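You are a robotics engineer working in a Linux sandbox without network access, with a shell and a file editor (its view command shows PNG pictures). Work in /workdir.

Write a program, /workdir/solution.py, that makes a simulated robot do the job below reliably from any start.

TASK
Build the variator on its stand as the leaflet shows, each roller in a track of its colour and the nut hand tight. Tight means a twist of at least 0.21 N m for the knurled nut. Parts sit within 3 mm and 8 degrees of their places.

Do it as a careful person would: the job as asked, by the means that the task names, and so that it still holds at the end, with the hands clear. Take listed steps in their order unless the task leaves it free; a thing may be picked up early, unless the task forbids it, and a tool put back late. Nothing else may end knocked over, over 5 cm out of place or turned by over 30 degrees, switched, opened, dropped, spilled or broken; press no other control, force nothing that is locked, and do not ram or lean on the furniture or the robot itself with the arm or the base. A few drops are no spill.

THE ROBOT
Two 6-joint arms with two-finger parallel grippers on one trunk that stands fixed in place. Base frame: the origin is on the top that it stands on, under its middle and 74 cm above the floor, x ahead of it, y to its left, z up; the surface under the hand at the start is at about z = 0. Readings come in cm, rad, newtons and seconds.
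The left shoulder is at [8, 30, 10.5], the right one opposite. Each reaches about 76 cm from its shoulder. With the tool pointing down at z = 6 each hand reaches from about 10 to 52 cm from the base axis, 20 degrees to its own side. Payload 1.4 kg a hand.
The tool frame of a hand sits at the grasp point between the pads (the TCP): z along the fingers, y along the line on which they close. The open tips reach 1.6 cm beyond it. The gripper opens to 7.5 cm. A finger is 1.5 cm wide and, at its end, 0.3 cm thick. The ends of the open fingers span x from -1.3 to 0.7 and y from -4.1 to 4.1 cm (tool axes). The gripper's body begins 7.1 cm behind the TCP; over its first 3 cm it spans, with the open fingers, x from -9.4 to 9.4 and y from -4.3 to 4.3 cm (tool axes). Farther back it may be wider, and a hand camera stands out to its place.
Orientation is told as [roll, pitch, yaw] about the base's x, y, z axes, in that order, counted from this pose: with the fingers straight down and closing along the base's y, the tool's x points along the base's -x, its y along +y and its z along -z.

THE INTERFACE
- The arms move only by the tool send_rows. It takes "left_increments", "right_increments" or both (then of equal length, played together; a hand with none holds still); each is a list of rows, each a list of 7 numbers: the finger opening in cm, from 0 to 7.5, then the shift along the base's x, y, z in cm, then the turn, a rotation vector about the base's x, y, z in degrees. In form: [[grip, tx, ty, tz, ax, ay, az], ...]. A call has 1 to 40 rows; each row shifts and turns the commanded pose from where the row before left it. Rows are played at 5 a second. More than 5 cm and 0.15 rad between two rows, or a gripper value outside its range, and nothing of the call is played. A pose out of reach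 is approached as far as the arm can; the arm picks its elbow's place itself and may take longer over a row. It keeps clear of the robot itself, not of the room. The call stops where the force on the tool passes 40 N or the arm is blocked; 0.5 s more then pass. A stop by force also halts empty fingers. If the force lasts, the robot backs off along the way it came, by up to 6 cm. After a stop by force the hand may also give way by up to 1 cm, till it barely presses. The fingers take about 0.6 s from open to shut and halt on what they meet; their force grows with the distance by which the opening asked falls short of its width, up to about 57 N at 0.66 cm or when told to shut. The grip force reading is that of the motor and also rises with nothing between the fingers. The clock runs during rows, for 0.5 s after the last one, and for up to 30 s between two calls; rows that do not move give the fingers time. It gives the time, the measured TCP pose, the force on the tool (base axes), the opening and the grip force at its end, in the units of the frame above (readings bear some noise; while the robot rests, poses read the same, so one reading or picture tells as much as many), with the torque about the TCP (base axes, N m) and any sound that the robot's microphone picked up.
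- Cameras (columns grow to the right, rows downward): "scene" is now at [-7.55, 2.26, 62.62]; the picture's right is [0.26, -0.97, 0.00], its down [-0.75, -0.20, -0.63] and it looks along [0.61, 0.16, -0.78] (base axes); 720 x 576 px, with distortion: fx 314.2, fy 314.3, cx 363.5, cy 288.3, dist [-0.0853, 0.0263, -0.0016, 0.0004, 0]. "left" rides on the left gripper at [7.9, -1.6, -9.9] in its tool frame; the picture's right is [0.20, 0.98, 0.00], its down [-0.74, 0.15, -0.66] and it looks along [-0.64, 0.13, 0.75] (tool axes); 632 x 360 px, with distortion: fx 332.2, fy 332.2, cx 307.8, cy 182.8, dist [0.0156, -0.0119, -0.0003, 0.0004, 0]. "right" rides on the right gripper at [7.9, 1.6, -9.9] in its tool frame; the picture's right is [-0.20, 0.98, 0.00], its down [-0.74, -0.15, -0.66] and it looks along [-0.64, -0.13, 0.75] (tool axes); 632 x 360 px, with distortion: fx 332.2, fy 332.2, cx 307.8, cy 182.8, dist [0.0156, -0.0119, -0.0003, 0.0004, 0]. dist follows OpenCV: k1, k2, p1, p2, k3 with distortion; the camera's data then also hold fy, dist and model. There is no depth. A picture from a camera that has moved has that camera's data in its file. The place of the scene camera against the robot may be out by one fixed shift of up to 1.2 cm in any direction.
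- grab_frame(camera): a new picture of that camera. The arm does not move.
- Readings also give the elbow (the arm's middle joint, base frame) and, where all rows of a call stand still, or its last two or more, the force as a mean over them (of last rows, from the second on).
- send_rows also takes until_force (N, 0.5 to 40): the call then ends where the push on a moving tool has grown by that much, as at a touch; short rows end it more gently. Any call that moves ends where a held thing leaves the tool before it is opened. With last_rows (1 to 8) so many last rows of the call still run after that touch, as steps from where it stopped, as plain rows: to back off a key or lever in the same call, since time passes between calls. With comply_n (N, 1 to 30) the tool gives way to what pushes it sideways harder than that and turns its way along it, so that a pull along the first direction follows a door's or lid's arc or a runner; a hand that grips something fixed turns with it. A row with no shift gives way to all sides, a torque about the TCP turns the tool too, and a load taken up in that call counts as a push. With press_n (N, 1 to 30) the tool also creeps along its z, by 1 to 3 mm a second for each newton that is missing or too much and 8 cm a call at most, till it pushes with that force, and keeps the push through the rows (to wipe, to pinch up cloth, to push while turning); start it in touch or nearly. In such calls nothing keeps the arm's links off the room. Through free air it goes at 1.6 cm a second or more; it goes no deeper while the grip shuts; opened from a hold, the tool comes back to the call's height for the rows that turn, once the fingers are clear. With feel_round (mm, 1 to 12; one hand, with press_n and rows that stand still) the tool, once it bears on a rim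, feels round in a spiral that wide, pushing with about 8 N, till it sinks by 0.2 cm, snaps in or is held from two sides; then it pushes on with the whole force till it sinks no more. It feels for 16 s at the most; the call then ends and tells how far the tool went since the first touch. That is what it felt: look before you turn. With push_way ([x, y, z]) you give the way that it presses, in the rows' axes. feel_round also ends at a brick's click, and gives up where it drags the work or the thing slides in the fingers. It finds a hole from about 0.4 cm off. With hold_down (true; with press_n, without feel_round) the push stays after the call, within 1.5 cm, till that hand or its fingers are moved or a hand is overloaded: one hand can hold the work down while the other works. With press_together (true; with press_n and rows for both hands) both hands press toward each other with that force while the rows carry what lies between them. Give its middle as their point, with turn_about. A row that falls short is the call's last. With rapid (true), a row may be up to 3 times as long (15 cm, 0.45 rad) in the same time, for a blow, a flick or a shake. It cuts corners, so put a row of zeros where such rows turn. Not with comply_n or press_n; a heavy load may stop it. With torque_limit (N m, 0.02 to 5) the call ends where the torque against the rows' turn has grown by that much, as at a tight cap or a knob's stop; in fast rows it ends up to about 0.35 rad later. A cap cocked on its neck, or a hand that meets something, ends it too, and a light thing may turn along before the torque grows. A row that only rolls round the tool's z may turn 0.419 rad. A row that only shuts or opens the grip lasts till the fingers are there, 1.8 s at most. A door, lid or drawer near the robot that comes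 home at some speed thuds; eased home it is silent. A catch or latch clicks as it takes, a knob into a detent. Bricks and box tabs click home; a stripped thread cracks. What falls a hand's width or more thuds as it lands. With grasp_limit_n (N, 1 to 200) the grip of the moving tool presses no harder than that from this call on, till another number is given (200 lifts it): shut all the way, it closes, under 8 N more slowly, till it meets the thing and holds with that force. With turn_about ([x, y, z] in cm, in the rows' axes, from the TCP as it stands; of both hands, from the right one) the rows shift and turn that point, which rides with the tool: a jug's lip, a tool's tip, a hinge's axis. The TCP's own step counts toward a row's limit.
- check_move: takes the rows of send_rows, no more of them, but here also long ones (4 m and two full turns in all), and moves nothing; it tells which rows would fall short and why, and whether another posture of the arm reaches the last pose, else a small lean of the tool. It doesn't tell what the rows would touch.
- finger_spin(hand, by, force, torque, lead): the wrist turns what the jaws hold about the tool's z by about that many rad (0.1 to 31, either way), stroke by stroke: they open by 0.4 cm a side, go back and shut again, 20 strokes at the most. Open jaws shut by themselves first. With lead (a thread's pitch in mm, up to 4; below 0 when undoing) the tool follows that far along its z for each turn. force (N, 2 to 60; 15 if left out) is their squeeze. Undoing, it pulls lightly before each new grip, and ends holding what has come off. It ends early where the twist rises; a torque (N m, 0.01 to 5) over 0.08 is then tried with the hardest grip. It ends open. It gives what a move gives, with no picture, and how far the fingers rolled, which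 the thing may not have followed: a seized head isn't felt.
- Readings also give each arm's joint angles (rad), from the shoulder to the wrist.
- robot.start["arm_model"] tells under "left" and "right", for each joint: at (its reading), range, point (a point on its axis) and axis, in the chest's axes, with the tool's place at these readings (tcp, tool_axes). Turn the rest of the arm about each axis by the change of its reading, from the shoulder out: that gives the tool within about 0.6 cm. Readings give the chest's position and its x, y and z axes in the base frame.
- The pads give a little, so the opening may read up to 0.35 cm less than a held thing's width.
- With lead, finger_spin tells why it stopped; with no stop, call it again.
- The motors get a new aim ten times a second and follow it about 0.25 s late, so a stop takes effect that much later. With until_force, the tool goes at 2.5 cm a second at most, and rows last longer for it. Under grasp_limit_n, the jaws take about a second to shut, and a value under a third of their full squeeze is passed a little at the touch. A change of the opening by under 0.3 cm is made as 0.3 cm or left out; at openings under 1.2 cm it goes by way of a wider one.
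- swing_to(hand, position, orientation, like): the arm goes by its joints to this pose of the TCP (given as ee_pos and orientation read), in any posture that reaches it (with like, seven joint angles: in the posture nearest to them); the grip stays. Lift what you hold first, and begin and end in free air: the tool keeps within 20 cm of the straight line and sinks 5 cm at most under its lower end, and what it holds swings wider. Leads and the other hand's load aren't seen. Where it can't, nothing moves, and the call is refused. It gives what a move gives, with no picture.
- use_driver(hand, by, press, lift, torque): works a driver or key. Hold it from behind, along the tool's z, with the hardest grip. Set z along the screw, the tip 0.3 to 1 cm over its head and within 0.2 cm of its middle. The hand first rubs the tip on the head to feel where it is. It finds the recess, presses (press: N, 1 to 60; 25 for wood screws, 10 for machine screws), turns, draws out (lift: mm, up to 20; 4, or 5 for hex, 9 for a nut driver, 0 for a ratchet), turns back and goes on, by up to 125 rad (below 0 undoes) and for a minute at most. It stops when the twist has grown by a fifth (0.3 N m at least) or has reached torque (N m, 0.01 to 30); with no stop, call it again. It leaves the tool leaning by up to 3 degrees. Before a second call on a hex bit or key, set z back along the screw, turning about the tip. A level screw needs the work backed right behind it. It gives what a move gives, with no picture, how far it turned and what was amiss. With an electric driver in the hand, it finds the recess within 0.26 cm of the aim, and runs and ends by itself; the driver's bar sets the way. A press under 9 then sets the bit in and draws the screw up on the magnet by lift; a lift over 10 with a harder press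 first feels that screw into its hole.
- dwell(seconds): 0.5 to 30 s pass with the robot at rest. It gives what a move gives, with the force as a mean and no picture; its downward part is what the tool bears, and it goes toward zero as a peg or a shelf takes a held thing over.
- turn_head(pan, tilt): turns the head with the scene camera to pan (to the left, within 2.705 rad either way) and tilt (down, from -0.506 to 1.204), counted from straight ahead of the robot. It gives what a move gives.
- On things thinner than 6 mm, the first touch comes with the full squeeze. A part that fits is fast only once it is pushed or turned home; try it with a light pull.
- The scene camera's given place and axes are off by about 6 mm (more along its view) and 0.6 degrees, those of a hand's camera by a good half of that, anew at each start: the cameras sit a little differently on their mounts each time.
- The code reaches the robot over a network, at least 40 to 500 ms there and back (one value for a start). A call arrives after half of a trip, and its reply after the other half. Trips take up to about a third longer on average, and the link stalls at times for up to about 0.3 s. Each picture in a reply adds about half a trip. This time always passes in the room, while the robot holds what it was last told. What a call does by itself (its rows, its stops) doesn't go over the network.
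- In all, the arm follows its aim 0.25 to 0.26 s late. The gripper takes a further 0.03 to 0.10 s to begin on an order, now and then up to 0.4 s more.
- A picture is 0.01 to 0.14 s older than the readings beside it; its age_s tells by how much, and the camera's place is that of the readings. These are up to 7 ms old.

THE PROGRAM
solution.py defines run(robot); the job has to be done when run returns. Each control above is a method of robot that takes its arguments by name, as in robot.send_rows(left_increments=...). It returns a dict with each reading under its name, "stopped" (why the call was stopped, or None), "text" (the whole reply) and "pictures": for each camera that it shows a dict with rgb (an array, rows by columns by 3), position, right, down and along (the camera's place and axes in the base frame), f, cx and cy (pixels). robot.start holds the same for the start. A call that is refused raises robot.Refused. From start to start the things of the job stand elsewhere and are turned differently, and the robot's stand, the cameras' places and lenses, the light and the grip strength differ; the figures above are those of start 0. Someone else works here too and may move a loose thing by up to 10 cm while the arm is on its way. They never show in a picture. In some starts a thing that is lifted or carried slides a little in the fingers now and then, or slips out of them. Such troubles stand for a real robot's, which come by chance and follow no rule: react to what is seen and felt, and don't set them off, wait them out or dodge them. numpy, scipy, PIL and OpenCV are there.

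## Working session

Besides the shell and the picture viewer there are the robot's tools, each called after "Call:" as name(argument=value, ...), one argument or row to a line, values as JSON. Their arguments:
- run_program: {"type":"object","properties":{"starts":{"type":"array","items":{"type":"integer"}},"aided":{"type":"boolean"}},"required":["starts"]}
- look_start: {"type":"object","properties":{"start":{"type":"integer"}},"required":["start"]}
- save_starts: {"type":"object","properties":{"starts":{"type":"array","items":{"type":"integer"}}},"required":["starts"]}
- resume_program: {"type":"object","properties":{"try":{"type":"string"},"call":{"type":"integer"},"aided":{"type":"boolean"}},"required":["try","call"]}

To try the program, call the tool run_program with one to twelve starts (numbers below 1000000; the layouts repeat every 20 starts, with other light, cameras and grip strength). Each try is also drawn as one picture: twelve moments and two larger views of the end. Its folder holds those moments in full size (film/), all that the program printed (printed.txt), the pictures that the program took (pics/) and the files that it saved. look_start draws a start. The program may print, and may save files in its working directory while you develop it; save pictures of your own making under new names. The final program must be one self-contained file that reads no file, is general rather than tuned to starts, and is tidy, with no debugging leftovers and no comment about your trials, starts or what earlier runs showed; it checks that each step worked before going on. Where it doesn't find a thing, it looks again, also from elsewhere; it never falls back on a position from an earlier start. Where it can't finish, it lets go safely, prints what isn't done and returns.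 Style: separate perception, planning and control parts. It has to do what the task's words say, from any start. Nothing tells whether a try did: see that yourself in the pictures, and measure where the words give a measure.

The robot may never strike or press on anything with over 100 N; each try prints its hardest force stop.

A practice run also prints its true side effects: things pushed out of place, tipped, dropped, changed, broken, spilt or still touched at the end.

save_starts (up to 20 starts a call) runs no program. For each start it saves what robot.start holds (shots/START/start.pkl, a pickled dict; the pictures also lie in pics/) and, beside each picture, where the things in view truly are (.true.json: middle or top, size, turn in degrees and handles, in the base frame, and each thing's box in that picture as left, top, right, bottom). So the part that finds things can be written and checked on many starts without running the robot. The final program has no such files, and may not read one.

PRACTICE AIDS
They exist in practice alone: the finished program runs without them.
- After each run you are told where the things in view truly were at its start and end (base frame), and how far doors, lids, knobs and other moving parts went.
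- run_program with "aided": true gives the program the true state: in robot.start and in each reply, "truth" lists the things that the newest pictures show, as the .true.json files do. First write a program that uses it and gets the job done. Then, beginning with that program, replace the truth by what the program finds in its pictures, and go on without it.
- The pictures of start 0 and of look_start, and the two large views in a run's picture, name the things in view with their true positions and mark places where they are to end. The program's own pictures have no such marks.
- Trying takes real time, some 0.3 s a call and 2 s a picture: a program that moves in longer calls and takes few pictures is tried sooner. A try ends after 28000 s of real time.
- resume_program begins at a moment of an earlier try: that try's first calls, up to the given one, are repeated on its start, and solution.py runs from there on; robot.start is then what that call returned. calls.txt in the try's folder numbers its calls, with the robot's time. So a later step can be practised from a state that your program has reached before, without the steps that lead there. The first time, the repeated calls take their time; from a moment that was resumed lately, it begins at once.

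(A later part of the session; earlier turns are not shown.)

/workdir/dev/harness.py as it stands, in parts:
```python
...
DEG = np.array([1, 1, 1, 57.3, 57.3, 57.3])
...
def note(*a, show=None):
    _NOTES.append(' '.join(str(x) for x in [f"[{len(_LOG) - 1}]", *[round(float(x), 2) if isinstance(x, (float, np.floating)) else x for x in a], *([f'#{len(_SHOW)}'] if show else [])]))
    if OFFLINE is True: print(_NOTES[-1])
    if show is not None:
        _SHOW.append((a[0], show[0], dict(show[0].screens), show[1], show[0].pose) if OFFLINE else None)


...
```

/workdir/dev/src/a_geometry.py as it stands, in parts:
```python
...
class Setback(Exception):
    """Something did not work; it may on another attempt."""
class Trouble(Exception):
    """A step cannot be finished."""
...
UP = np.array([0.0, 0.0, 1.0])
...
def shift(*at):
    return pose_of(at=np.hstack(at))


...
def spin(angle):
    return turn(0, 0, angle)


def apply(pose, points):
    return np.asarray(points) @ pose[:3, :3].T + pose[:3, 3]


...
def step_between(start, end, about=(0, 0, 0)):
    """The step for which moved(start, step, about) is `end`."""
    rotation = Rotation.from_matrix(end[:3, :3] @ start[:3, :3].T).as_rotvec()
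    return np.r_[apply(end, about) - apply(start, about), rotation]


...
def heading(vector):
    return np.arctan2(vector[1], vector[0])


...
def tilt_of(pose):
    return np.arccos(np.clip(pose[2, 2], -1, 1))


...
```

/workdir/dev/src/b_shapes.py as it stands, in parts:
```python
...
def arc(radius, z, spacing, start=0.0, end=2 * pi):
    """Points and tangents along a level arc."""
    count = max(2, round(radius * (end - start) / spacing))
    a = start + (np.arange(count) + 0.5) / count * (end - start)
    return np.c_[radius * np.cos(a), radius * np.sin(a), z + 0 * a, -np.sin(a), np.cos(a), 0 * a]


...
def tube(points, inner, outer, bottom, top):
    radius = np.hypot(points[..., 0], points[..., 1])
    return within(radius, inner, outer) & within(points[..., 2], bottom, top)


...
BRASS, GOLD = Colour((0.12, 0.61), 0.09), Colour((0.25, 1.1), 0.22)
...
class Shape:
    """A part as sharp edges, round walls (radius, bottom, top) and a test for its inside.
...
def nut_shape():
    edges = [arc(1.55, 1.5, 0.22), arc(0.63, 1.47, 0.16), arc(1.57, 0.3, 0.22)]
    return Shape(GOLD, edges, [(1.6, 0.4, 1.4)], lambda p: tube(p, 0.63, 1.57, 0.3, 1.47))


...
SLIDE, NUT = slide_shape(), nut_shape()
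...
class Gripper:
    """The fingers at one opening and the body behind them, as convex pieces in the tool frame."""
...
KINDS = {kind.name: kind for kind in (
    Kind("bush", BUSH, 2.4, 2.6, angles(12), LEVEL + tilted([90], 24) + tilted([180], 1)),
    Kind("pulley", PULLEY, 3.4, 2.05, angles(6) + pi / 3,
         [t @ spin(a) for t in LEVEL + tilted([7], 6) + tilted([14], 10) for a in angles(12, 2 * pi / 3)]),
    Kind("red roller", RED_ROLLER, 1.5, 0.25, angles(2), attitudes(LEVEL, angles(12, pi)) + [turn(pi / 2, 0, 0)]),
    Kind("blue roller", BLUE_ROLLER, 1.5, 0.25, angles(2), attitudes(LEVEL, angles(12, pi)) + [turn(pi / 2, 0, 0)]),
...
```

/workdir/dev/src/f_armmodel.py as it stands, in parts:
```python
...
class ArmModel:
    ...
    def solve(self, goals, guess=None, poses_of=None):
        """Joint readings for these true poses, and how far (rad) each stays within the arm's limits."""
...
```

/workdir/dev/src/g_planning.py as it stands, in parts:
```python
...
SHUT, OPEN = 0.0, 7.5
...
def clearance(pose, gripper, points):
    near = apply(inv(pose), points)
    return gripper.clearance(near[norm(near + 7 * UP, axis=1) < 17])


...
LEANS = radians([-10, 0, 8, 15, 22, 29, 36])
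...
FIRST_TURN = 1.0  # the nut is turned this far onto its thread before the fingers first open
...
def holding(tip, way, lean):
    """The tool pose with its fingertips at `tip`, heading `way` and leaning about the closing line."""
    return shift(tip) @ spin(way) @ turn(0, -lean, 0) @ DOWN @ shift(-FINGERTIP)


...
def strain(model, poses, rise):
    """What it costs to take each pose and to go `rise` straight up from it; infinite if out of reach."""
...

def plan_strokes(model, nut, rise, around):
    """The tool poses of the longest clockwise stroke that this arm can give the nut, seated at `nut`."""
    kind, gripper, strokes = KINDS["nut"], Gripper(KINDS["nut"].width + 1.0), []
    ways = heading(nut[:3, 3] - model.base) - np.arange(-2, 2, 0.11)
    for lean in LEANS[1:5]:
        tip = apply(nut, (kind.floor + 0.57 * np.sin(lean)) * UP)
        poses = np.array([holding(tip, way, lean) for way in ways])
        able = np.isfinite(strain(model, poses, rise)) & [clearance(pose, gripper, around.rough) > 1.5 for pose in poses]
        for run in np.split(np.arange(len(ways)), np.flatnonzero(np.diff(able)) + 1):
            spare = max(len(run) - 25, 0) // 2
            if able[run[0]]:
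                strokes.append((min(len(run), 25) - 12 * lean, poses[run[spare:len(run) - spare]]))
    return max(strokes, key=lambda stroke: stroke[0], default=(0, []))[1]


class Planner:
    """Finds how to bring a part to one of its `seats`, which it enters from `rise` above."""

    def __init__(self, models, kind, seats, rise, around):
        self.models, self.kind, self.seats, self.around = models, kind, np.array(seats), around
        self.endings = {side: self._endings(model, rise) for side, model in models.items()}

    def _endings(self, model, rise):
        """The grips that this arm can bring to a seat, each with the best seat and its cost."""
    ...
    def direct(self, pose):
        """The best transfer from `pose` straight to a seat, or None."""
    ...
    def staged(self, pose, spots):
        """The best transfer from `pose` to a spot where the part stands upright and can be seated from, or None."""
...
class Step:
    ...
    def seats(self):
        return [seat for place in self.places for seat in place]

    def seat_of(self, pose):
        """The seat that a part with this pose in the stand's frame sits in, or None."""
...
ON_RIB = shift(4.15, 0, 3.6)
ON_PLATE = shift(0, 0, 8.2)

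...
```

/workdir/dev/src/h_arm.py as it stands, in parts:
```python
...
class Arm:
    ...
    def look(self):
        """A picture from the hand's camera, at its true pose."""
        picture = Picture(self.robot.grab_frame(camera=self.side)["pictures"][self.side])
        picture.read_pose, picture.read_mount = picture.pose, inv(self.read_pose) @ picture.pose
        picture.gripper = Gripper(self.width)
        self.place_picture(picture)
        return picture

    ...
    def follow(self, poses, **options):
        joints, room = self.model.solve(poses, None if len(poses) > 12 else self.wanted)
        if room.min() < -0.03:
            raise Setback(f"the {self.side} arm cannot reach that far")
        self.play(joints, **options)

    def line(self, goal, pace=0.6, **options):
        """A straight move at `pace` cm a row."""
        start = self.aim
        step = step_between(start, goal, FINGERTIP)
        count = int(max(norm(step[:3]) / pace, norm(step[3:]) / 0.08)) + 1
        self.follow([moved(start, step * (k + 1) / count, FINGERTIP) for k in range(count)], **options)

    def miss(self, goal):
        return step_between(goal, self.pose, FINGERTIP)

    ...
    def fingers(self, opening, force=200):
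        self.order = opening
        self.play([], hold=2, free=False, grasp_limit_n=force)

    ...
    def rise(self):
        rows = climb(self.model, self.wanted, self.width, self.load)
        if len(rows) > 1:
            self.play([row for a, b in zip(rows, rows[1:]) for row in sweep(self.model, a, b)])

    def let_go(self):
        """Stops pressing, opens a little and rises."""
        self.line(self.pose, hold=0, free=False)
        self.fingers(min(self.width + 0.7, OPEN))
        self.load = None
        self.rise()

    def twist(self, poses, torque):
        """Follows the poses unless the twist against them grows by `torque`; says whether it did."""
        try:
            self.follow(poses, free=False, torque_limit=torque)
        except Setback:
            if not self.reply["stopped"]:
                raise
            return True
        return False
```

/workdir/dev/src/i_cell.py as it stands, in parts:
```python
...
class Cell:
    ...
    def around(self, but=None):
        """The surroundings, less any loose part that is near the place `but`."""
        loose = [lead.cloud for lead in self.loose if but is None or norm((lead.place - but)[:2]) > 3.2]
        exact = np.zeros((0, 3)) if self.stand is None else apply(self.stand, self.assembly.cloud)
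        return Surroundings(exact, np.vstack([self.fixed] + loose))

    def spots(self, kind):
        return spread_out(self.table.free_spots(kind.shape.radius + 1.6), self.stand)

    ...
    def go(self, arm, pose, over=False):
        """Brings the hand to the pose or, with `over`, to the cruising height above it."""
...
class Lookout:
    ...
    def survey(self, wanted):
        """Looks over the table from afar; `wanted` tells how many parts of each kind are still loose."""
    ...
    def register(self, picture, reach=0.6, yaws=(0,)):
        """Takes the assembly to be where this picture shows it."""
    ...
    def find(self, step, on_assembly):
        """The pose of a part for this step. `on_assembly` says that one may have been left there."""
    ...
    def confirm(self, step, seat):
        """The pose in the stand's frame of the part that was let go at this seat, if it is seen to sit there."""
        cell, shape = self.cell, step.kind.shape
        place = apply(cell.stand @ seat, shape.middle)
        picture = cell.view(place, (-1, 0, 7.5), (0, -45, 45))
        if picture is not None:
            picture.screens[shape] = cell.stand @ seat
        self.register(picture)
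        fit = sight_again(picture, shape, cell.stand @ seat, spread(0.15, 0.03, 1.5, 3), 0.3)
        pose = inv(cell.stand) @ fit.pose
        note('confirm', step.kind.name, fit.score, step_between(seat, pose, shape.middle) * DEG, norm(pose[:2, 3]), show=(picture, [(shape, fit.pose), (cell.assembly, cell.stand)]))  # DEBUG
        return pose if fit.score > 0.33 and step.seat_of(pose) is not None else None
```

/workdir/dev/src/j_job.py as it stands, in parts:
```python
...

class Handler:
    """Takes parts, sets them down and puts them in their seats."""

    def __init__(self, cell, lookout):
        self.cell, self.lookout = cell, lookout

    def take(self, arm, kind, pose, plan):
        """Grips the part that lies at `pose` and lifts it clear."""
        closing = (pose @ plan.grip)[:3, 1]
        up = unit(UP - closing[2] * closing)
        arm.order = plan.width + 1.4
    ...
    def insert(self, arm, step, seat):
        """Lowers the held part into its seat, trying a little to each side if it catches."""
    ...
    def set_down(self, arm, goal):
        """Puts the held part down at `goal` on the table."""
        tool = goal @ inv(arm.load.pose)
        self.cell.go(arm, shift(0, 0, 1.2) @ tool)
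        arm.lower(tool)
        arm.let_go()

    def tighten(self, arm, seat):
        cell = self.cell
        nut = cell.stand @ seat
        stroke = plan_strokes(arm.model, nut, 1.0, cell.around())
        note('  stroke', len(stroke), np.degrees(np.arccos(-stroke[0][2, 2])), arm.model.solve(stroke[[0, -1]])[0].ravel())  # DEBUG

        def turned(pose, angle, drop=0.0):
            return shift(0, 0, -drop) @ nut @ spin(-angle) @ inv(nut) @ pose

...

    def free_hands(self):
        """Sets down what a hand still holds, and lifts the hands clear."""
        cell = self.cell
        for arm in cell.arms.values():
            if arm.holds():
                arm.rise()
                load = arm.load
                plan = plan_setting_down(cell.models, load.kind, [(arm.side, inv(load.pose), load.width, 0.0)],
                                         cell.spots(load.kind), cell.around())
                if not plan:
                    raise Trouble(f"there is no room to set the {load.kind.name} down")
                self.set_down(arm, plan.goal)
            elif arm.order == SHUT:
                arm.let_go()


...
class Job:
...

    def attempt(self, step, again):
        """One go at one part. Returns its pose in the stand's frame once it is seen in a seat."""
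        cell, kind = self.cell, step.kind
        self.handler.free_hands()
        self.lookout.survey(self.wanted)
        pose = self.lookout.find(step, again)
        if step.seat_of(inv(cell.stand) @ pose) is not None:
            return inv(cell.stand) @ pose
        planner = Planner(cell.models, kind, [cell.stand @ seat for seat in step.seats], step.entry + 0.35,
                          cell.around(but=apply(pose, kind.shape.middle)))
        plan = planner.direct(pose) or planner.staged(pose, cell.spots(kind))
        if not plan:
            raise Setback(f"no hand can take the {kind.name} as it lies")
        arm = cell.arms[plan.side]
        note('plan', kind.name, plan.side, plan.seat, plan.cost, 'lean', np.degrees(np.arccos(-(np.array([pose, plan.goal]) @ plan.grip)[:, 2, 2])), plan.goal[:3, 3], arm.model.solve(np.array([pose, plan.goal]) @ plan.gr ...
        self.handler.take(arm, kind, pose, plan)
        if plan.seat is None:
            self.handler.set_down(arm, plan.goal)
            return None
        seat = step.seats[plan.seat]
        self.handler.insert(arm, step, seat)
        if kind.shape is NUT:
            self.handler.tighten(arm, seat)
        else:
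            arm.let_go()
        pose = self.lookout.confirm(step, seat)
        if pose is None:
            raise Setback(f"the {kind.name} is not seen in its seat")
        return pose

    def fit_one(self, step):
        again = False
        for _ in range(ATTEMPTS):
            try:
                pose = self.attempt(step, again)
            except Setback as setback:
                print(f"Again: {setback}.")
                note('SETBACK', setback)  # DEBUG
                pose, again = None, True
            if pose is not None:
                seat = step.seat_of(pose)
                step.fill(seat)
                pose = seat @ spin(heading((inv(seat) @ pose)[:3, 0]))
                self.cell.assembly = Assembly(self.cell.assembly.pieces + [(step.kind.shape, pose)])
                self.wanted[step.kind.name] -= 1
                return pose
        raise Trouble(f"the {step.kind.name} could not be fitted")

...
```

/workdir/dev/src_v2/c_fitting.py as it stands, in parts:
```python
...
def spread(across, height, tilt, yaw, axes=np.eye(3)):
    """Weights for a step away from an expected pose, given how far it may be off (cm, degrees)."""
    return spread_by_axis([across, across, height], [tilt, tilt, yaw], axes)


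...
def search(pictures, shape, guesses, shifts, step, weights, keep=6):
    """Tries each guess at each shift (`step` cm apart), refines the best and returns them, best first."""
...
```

```bash
cd /workdir/dev; python - <<'E'
p='src/g_planning.py';s=open(p).read()
a=s.index("def plan_strokes");b=s.index("class Planner:")
s=s[:a]+'''def plan_stroke(models, nut, rise, around):
    """The arm and the tool poses of the longest clockwise stroke that can be given to the nut, seated at `nut`."""
    kind, gripper, strokes = KINDS["nut"], Gripper(KINDS["nut"].width + 1.0), []
    for (side, model), lean in product(models.items(), LEANS[1:5]):
        tip = apply(nut, (kind.floor + 0.57 * np.sin(lean)) * UP)
        ways = heading(nut[:3, 3] - model.base) - np.arange(-2, 2, 0.11)
        poses = np.array([holding(tip, way, lean) for way in ways])
        able = np.isfinite(strain(model, poses, rise)) & [clearance(pose, gripper, around.rough) > 1.5 for pose in poses]
        for run in np.split(np.arange(len(ways)), np.flatnonzero(np.diff(able)) + 1):
            spare = max(len(run) - 25, 0) // 2
            if able[run[0]] and len(run) > 6:
                strokes.append((min(len(run), 25) - 12 * lean, side, poses[run[spare:len(run) - spare]]))
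    if not strokes:
        raise Trouble("no hand can turn the nut")
    return max(strokes, key=lambda stroke: stroke[0])[1:]


def screwed(pose, nut, angle):
    """The pose turned clockwise about the nut's axis."""
    return nut @ spin(-angle) @ inv(nut) @ pose


'''+s[b:]
s=s.replace("ON_PLATE = shift(0, 0, 8.2)","ON_PLATE = shift(0, 0, 8.25)")
open(p,'w').write(s)

p='src/b_shapes.py';s=open(p).read()
s=s.replace("edges = [arc(1.55, 1.5, 0.22), arc(0.63, 1.47, 0.16), arc(1.57, 0.3, 0.22)]\n    return Shape(GOLD, edges, [(1.6, 0.4, 1.4)], lambda p: tube(p, 0.63, 1.57, 0.3, 1.47))",
"edges = [arc(1.53, 1.5, 0.22), arc(0.62, 1.47, 0.16), arc(1.55, 0.3, 0.22)]\n    return Shape(GOLD, edges, [(1.58, 0.4, 1.4)], lambda p: tube(p, 0.62, 1.55, 0.3, 1.47))")
open(p,'w').write(s)

p='src/h_arm.py';s=open(p).read()
s=s.replace("self.model.solve(poses, None if len(poses) > 12 else self.wanted)","self.model.solve(poses)")
s=s.replace('''            if not self.reply["stopped"]:''','''            if "torque" not in str(self.reply["stopped"]):''')
open(p,'w').write(s)

p='src/j_job.py';s=open(p).read()
a=s.index("    def tighten(");b=s.index("    def free_hands")
s=s[:a]+'''    def start_thread(self, arm):
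        """Gives the nut, which the hand holds on the shaft's end, its first turn under a light push."""
        start, arm.load = shift(0, 0, -0.35) @ arm.pose, None
        arm.twist([screwed(start, self.cell.stand, a) for a in np.linspace(0.1, FIRST_TURN, 10)], 0.2)

    def tighten(self, step):
        """Runs the nut down the thread with a light grip, then tightens it and tries it."""
        cell, seat = self.cell, step.seats[0]
        side, stroke = plan_stroke(cell.models, cell.stand @ seat, step.entry, cell.around())
        arm, height = cell.arms[side], step.entry
        note('  stroke', side, len(stroke), np.degrees(np.arccos(-stroke[0][2, 2])))  # DEBUG
        stroke = inv(cell.stand) @ stroke
        arm.order = step.kind.width + 1.1
        cell.go(arm, shift(0, 0, height) @ cell.stand @ stroke[0])
        drops = [shift(0, 0, -drop) for drop in np.linspace(0, 0.15, len(stroke))]
        for count in range(int(12 * 2 * pi / (0.11 * len(stroke)))):
            if count % 4 == 0:
                height = self.lookout.nut_height(arm, seat, height)
            if self._stroke(arm, shift(0, 0, height) @ cell.stand @ drops @ stroke, LIGHT_GRIP, 0.15) is not None:
                break
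        if self.lookout.nut_height(arm, seat, 0.1) > 0.3:
            raise Setback("the nut does not run down the thread")
        slow = [screwed(cell.stand @ stroke[0], cell.stand, a) for a in np.arange(38) * 0.012]
        for _ in range(8):
            if self._stroke(arm, slow, 200, TIGHTEN) is not None:
                gave = self._stroke(arm, slow, 200, PROOF)
                note('  proof', gave)  # DEBUG
                if gave is not None and gave < radians(3):
                    arm.rise()
                    return
        raise Setback("the nut does not come tight")

    @staticmethod
    def _stroke(arm, poses, grip, torque):
        """Grips the nut, turns it through the poses, opens and goes back.

        Returns the angle at which the twist reached `torque`, or None if it did not.
        """
        opening, width = arm.order, KINDS["nut"].width
        arm.line(poses[0])
        arm.fingers(SHUT, grip)
        if abs(arm.width - width) > 0.5:
            raise Setback("the fingers missed the nut")
        start = arm.pose
        met = arm.twist(poses[1:], torque)
        angle = abs(step_between(start, arm.pose)[5])
        note('    stroke', met, np.degrees(angle), arm.miss(poses[-1])[:3], arm.reply[arm.side + '_torque'])  # DEBUG
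        arm.fingers(opening)
        reached = np.argmin([norm(arm.miss(pose)[3:]) for pose in poses])
        arm.follow(poses[reached::-1], hold=0)
        return angle if met else None

'''+s[b:]
s=s.replace('''

class Handler:''','''LIGHT_GRIP = 12  # N: enough to run the nut down
TIGHTEN, PROOF = 0.38, 0.25  # N m: the nut is tightened with the first and must not give under the second


class Handler:''')
a=s.index("    def attempt(");b=s.index("    def fit_one")
s=s[:a]+'''    def attempt(self, step, again):
        """One go at one part. Returns its pose in the stand's frame once it is seen in a seat."""
        cell, kind = self.cell, step.kind
        self.handler.free_hands()
        self.lookout.survey(self.wanted)
        pose = self.lookout.find(step, again)
        there = inv(cell.stand) @ pose
        if kind.shape is NUT and norm(there[:3, 3] - step.seats[0][:3, 3] - 0.5 * UP) < 0.9 and tilt_of(there) < 0.1:
            seat = step.seats[0]
        elif step.seat_of(there) is not None:
            return there
        elif (seat := self.carry(step, pose)) is None:
            return None
        if kind.shape is NUT:
            self.handler.tighten(step)
        return self.lookout.confirm(step, seat)

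    def carry(self, step, pose):
        """Brings the part from `pose` to a seat, which is returned, or else to a spot where it lies better."""
        cell, kind = self.cell, step.kind
        planner = Planner(cell.models, kind, [cell.stand @ seat for seat in step.seats], step.entry + 0.35,
                          cell.around(but=apply(pose, kind.shape.middle)))
        plan = planner.direct(pose) or planner.staged(pose, cell.spots(kind))
        if not plan:
            raise Setback(f"no hand can take the {kind.name} as it lies")
        arm = cell.arms[plan.side]
        note('plan', kind.name, plan.side, plan.seat, plan.cost, 'lean', np.degrees(np.arccos(-(np.array([pose, plan.goal]) @ plan.grip)[:, 2, 2])), plan.goal[:3, 3], arm.model.solve(np.array([pose, plan.goal]) @ plan.grip)[0].ravel())  # DEBUG
        self.handler.take(arm, kind, pose, plan)
        if plan.seat is None:
            self.handler.set_down(arm, plan.goal)
            return None
        self.handler.insert(arm, step, step.seats[plan.seat])
        if kind.shape is NUT:
            self.handler.start_thread(arm)
        arm.let_go()
        return step.seats[plan.seat]

'''+s[b:]
open(p,'w').write(s)

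p='src/i_cell.py';s=open(p).read()
s=s.replace('''        return pose if fit.score > 0.33 and step.seat_of(pose) is not None else None
''','''        if fit.score < 0.33 or step.seat_of(pose) is None:
            raise Setback(f"the {step.kind.name} is not seen in its seat")
        return pose

    def nut_height(self, arm, seat, expected):
        """How far over its seat the nut is, as seen between the open fingers."""
        picture = self.cell.look(arm)
        self.register(picture)
        seat = self.cell.stand @ seat
        fit = search([picture], NUT, [seat @ shift(0, 0, expected)], np.outer(np.arange(-1, 1.1, 0.1), UP), 0.1,
                     spread(0.03, 0.5, 1, 1))[0]
        note('  nut', fit.score, step_between(seat, fit.pose) * DEG, show=(picture, [(NUT, fit.pose)]))  # DEBUG
        if fit.score < 0.3:
            raise Setback("the nut is not on the shaft")
        return max(step_between(seat, fit.pose)[2], 0.0)
''').replace('''"""The pose in the stand's frame of the part that was let go at this seat, if it is seen to sit there."""''','''"""The pose in the stand's frame of the part that was let go at this seat; it must be seen to sit there."""''')
open(p,'w').write(s)
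E
python build.py
```

```text
1937 lines
```

Call:
run_program(
  starts=[13,1,15,8],
  aided=true,
)

```text
start 13: the program ran to its end; ended at 511 s after 127 calls; force stops 0; side effects: none; picture: runs/013_start13/film.png
truly, at the start (base frame, cm): variator stand middle [30.1, -2.9, 4.6], turned -91.0 degrees; steel bush middle [23.1, 17.3, 2.9], turned -73.0 degrees; pulley face middle [42.1, 17.5, 3.9], turned -89.0 degrees; ramp plate middle [31.8, 33.8, 2.2], turned 37.0 degrees; red roller middle [45.5, -19.0, 1.9], turned 0.0 degrees; blue roller middle [38.5, -19.0, 1.9], turned 0.0 degrees; red roller middle [45.5, -26.0, 1.9], turned 0.0 degrees; blue roller middle [38.5, -26.0, 1.9], turned 0.0 degrees; red roller middle [45.5, -33.0, 1.9], turned 0.0 degrees; blue roller middle [38.5, -33.0, 1.9], turned 0.0 degrees; slide piece middle [30.6, -14.4, 1.7], turned 149.0 degrees; slide piece middle [25.9, -18.7, 1.7], turned 123.0 degrees; slide piece middle [24.6, -30.1, 1.7], turned 39.0 degrees; knurled nut middle [31.6, -33.6, 1.7], turned 92.0 degrees; roller parts board middle [36.0, -27.5, 0.8], turned -90.0 degrees; pulley parts board middle [35.5, 21.8, 1.8], turned -89.0 degrees
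truly, at the end (base frame, cm): variator stand middle [30.1, -2.9, 4.6], turned -91.0 degrees; steel bush middle [23.1, 17.3, 2.9], turned -73.0 degrees; pulley face middle [42.1, 17.5, 3.9], turned -89.0 degrees; ramp plate middle [31.8, 33.8, 2.2], turned 37.0 degrees; red roller middle [45.5, -19.0, 1.9], turned 0.0 degrees; blue roller middle [38.5, -19.0, 1.9], turned 0.0 degrees; red roller middle [45.5, -26.0, 1.9], turned 0.0 degrees; blue roller middle [38.5, -26.0, 1.9], turned 0.0 degrees; red roller middle [45.5, -33.0, 1.9], turned 0.0 degrees; blue roller middle [38.5, -33.0, 1.9], turned 0.0 degrees; slide piece middle [30.6, -14.4, 1.7], turned 149.0 degrees; slide piece middle [25.9, -18.7, 1.7], turned 123.0 degrees; slide piece middle [24.6, -30.1, 1.7], turned 39.0 degrees; knurled nut middle [31.6, -33.6, 1.7], turned 92.0 degrees; pulley parts board middle [35.5, 21.8, 1.8], turned -89.0 degrees; roller parts board middle [36.0, -27.5, 0.8], turned -90.0 degrees
Again: the bush is not where it was.
Again: the bush is not where it was.
Again: the bush is not where it was.
Again: the bush is not where it was.
Again: the bush is not where it was.
Again: the bush is not where it was.
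Again: the bush is not where it was.
Again: the bush is not where it was.
Not done: the bush could not be fitted. Still to be fitted: 1 x bush, 1 x pulley, 3 x red roller, 3 x blue roller, 1 x ramp plate, 3 x slide piece, 1 x nut.
real 508 cpu 78 calls 128

start 1: the program ran to its end; ended at 463 s after 119 calls; force stops 0; side effects: none; picture: runs/013_start1/film.png
truly, at the start (base frame, cm): variator stand middle [27.6, -7.2, 4.6], turned -88.0 degrees; steel bush middle [22.4, 12.9, 2.9], turned -138.0 degrees; pulley face middle [43.6, 5.7, 3.5], turned -88.0 degrees; ramp plate middle [25.2, 30.1, 2.0], turned -39.0 degrees; red roller middle [45.5, -24.0, 1.9], turned 0.0 degrees; blue roller middle [38.5, -24.0, 1.9], turned 0.0 degrees; red roller middle [45.5, -31.0, 1.9], turned 0.0 degrees; blue roller middle [38.5, -31.0, 1.9], turned 0.0 degrees; red roller middle [45.5, -38.0, 1.9], turned 0.0 degrees; blue roller middle [38.5, -38.0, 1.9], turned 0.0 degrees; slide piece middle [33.1, -36.7, 1.7], turned 52.0 degrees; slide piece middle [27.8, -28.9, 1.7], turned 46.0 degrees; slide piece middle [27.4, -35.0, 1.7], turned 165.0 degrees; knurled nut middle [30.3, -42.5, 1.7], turned 64.0 degrees; roller parts board middle [36.0, -32.5, 0.8], turned -90.0 degrees; pulley parts board middle [36.0, 16.5, 1.8], turned -90.0 degrees
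truly, at the end (base frame, cm): variator stand middle [27.6, -7.2, 4.6], turned -88.0 degrees; steel bush middle [22.4, 12.9, 2.9], turned -138.0 degrees; pulley face middle [43.8, 5.8, 3.5], turned -89.0 degrees; ramp plate middle [25.2, 30.1, 2.0], turned -39.0 degrees; red roller middle [45.5, -24.0, 1.9], turned 0.0 degrees; blue roller middle [38.5, -24.0, 1.9], turned 0.0 degrees; red roller middle [45.5, -31.0, 1.9], turned 0.0 degrees; blue roller middle [38.5, -31.0, 1.9], turned 0.0 degrees; red roller middle [45.5, -38.0, 1.9], turned 0.0 degrees; blue roller middle [38.5, -38.0, 1.9], turned 0.0 degrees; slide piece middle [33.1, -36.7, 1.7], turned 52.0 degrees; slide piece middle [27.8, -28.9, 1.7], turned 46.0 degrees; slide piece middle [27.4, -35.0, 1.7], turned 165.0 degrees; knurled nut middle [30.3, -42.5, 1.7], turned 64.0 degrees; roller parts board middle [36.0, -32.5, 0.8], turned -90.0 degrees; new brake pad middle [30.0, 43.5, 4.4], turned -90.0 degrees
Again: the bush is not where it was.
Again: the bush is not where it was.
Again: the bush is not where it was.
Again: the bush is not where it was.
Again: the bush is not where it was.
Again: the bush is not where it was.
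Again: the bush is not where it was.
Again: the bush is not where it was.
Not done: the bush could not be fitted. Still to be fitted: 1 x bush, 1 x pulley, 3 x red roller, 3 x blue roller, 1 x ramp plate, 3 x slide piece, 1 x nut.
real 480 cpu 89 calls 120

start 15: the program ran to its end; ended at 444 s after 115 calls; force stops 0; side effects: none; picture: runs/013_start15/film.png
truly, at the start (base frame, cm): variator stand middle [27.5, 2.8, 4.6], turned -92.0 degrees; steel bush middle [21.8, 23.0, 2.9], turned -39.0 degrees; pulley face middle [43.8, 10.4, 2.9], turned 85.0 degrees; ramp plate middle [21.4, 34.5, 2.2], turned -108.0 degrees; red roller middle [44.7, -18.0, 1.9], turned -8.0 degrees; blue roller middle [37.8, -16.9, 1.9], turned -8.0 degrees; red roller middle [43.7, -24.9, 1.9], turned -8.0 degrees; blue roller middle [36.8, -23.9, 1.9], turned -8.0 degrees; red roller middle [42.7, -31.8, 1.9], turned -8.0 degrees; blue roller middle [35.8, -30.8, 1.9], turned -8.0 degrees; slide piece middle [19.2, -7.3, 1.0], turned -133.0 degrees; slide piece middle [20.3, -17.3, 1.7], turned -85.0 degrees; slide piece middle [22.5, -23.6, 1.7], turned -83.0 degrees; knurled nut middle [17.6, -22.4, 1.0], turned 49.0 degrees; pulley parts board middle [36.0, 26.5, 1.8], turned -90.0 degrees; roller parts board middle [34.1, -25.0, 0.8], turned -98.0 degrees
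truly, at the end (base frame, cm): variator stand middle [27.5, 2.8, 4.6], turned -92.0 degrees; steel bush middle [21.8, 23.0, 2.9], turned -39.0 degrees; pulley face middle [43.8, 10.4, 2.9], turned 85.0 degrees; ramp plate middle [21.4, 34.5, 2.2], turned -108.0 degrees; red roller middle [44.7, -18.0, 1.9], turned -8.0 degrees; blue roller middle [37.8, -16.9, 1.9], turned -8.0 degrees; red roller middle [43.7, -24.9, 1.9], turned -8.0 degrees; blue roller middle [36.8, -23.9, 1.9], turned -8.0 degrees; red roller middle [42.7, -31.8, 1.9], turned -8.0 degrees; blue roller middle [35.8, -30.8, 1.9], turned -8.0 degrees; slide piece middle [19.2, -7.3, 1.0], turned -133.0 degrees; slide piece middle [20.3, -17.3, 1.7], turned -85.0 degrees; slide piece middle [22.5, -23.6, 1.7], turned -83.0 degrees; knurled nut middle [17.6, -22.4, 1.0], turned 49.0 degrees; roller parts board middle [34.1, -25.0, 0.8], turned -98.0 degrees; pulley parts board middle [36.0, 26.5, 1.8], turned -90.0 degrees
Again: the bush is not where it was.
Again: the bush is not where it was.
Again: the bush is not where it was.
Again: the bush is not where it was.
Again: the bush is not where it was.
Again: the bush is not where it was.
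Again: the bush is not where it was.
Again: the bush is not where it was.
Not done: the bush could not be fitted. Still to be fitted: 1 x bush, 1 x pulley, 3 x red roller, 3 x blue roller, 1 x ramp plate, 3 x slide piece, 1 x nut.
real 468 cpu 84 calls 116

start 8: the program ran to its end; ended at 364 s after 106 calls; force stops 0; side effects: none; picture: runs/013_start8/film.png
truly, at the start (base frame, cm): variator stand middle [27.4, -4.3, 4.6], turned -91.0 degrees; steel bush middle [22.1, 14.7, 2.9], turned 8.0 degrees; pulley face middle [44.1, -5.8, 2.5], turned -179.0 degrees; ramp plate middle [21.5, 32.9, 2.0], turned -69.0 degrees; red roller middle [45.5, -19.0, 1.9], turned 0.0 degrees; blue roller middle [38.5, -19.0, 1.9], turned 0.0 degrees; red roller middle [45.5, -26.0, 1.9], turned 0.0 degrees; blue roller middle [38.5, -26.0, 1.9], turned 0.0 degrees; red roller middle [45.5, -33.0, 1.9], turned 0.0 degrees; blue roller middle [38.5, -33.0, 1.9], turned 0.0 degrees; slide piece middle [22.1, -16.0, 1.7], turned 25.0 degrees; slide piece middle [21.3, -20.5, 1.7], turned -177.0 degrees; slide piece middle [20.8, -37.7, 1.7], turned -51.0 degrees; knurled nut middle [19.8, -27.3, 1.3], turned -42.0 degrees; roller parts board middle [36.0, -27.5, 0.8], turned -90.0 degrees; pulley parts board middle [36.0, 21.5, 1.8], turned -90.0 degrees
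truly, at the end (base frame, cm): variator stand middle [27.4, -4.3, 4.6], turned -91.0 degrees; steel bush middle [22.1, 14.7, 2.9], turned 8.0 degrees; pulley face middle [44.1, -5.8, 2.5], turned -179.0 degrees; ramp plate middle [21.5, 32.9, 2.0], turned -69.0 degrees; red roller middle [45.5, -19.0, 1.9], turned 0.0 degrees; blue roller middle [38.5, -19.0, 1.9], turned 0.0 degrees; red roller middle [45.5, -26.0, 1.9], turned 0.0 degrees; blue roller middle [38.5, -26.0, 1.9], turned 0.0 degrees; red roller middle [45.5, -33.0, 1.9], turned 0.0 degrees; blue roller middle [38.5, -33.0, 1.9], turned 0.0 degrees; slide piece middle [22.1, -16.0, 1.7], turned 25.0 degrees; slide piece middle [21.3, -20.5, 1.7], turned -177.0 degrees; slide piece middle [20.8, -37.7, 1.7], turned -51.0 degrees; knurled nut middle [19.8, -27.3, 1.3], turned -42.0 degrees; roller parts board middle [36.0, -27.5, 0.8], turned -90.0 degrees; pulley parts board middle [36.0, 21.5, 1.8], turned -90.0 degrees
Again: the bush is not where it was.
Again: the bush is not where it was.
Again: the bush is not where it was.
Again: the bush is not where it was.
Again: the bush is not where it was.
Again: the bush is not where it was.
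Again: the bush is not where it was.
Again: the bush is not where it was.
Not done: the bush could not be fitted. Still to be fitted: 1 x bush, 1 x pulley, 3 x red roller, 3 x blue roller, 1 x ramp plate, 3 x slide piece, 1 x nut.
real 414 cpu 91 calls 107
```

```bash
cd /workdir; ls runs | tail -20; grep -E "first|twice|hover|plan" runs/013_start13/notes.txt | head -40; wc -l dev/src/*
```

```text
007_start29
008_start30
008_start31
008_start32
008_start33
008_start34
008_start35
008_start36
008_start37
008_start38
008_start39
009_start20
009_start33
010_start33
011_start13
012_start13
013_start1
013_start13
013_start15
013_start8
[37]   first bush 0.6 [23.66 17.99  2.8 ] 0.77 #28
[39]   twice bush 0.57 [23.67 17.98  2.76] 0.0 180.0 #29
[39] plan bush right 6 0.74 lean [22. 22.] [30.94 -2.19  3.  ] [ 1.21  0.75  1.08  0.97  1.62  0.13  0.8   0.2   1.82  0.8   1.47 -0.26]
[42]   hover 0.28 [ 0.48  0.43  0.02 -0.56  0.07 -0.  ] #30
[46]   first bush 0.32 [30.34 -2.71  4.32] 1.88 #31
[46]   first bush 0.14 [ 30.96 -11.58   5.75] 88.58 #32
[49]   first bush 0.62 [23.68 17.94  2.68] 0.59 #33
[51]   twice bush 0.54 [23.8  17.88  2.58] 0.0 -179.93 #34
[51] plan bush right 6 0.74 lean [22.   22.05] [30.89 -2.17  3.01] [ 1.21  0.75  1.09  0.96  1.62  0.12  0.8   0.2   1.82  0.8   1.47 -0.26]
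[54]   hover 0.22 [ 0.32  0.48  0.05 -0.25 -0.1  -0.  ] #35
[58]   first bush 0.31 [30.35 -2.72  4.34] 1.68 #36
[58]   first bush 0.14 [ 30.87 -11.55   5.79] 88.17 #37
[61]   first bush 0.62 [23.65 17.96  2.75] 0.53 #38
[63]   twice bush 0.58 [23.66 17.96  2.72] 0.0 180.0 #39
[63] plan bush right 6 0.74 lean [22.   21.98] [30.9  -2.17  3.03] [ 1.21  0.75  1.08  0.97  1.62  0.13  0.8   0.2   1.82  0.8   1.47 -0.26]
[66]   hover 0.27 [ 0.58  0.47  0.01 -0.6   0.19  0.01] #40
[70]   first bush 0.29 [30.22 -1.62  4.47] 0.79 #41
[70]   first bush 0.15 [ 30.82 -11.49   5.92] 88.11 #42
[73]   first bush 0.6 [23.65 17.94  2.72] 0.77 #43
[75]   twice bush 0.58 [23.67 17.97  2.73] 0.0 -180.0 #44
[75] plan bush right 6 0.74 lean [22.   21.99] [30.86 -2.13  3.02] [ 1.21  0.75  1.08  0.97  1.62  0.13  0.8   0.2   1.82  0.8   1.47 -0.25]
[78]   hover 0.27 [ 0.44  0.46  0.04 -0.4  -0.32  0.  ] #45
[82]   first bush 0.3 [30.34 -2.72  4.56] 1.21 #46
[82]   first bush 0.14 [ 30.94 -11.58   5.73] 88.01 #47
[85]   first bush 0.61 [23.63 17.95  2.78] 0.72 #48
[87]   twice bush 0.54 [23.77 17.86  2.6 ] 0.0 179.96 #49
[87] plan bush right 6 0.74 lean [22.   22.03] [30.91 -2.18  3.01] [ 1.21  0.75  1.09  0.96  1.62  0.12  0.8   0.2   1.82  0.8   1.47 -0.26]
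[90]   hover 0.21 [ 0.33  0.51  0.03 -0.1   0.    0.  ] #50
[94]   first bush 0.3 [30.31 -2.71  4.38] 1.16 #51
[94]   first bush 0.14 [ 30.88 -11.53   5.85] 87.95 #52
[97]   first bush 0.63 [23.64 17.94  2.7 ] 0.29 #53
[99]   twice bush 0.57 [23.65 17.96  2.73] 0.0 179.99 #54
[99] plan bush right 6 0.74 lean [22.   22.02] [30.88 -2.15  3.  ] [ 1.21  0.75  1.08  0.97  1.62  0.13  0.8   0.2   1.82  0.8   1.47 -0.26]
[102]   hover 0.21 [ 0.37  0.34  0.02  0.32 -0.99 -0.02] #55
[106]   first bush 0.32 [30.24 -2.72  4.62] 1.71 #56
[106]   first bush 0.14 [ 30.8  -11.5    5.88] 86.43 #57
[109]   first bush 0.61 [23.65 17.95  2.72] 0.38 #58
[111]   twice bush 0.57 [23.66 17.97  2.74] 0.0 180.0 #59
[111] plan bush right 6 0.74 lean [22.   21.99] [30.92 -2.17  3.01] [ 1.21  0.75  1.08  0.97  1.62  0.13  0.8   0.2   1.82  0.8   1.47 -0.26]
[114]   hover 0.27 [ 0.54  0.49  0.   -0.43 -0.37  0.01] #60
   99 dev/src/a_geometry.py
  291 dev/src/b_shapes.py
  187 dev/src/c_fitting.py
   97 dev/src/d_sighting.py
   99 dev/src/e_survey.py
   96 dev/src/f_armmodel.py
  368 dev/src/g_planning.py
  149 dev/src/h_arm.py
  231 dev/src/i_cell.py
  263 dev/src/j_job.py
 1880 total
```

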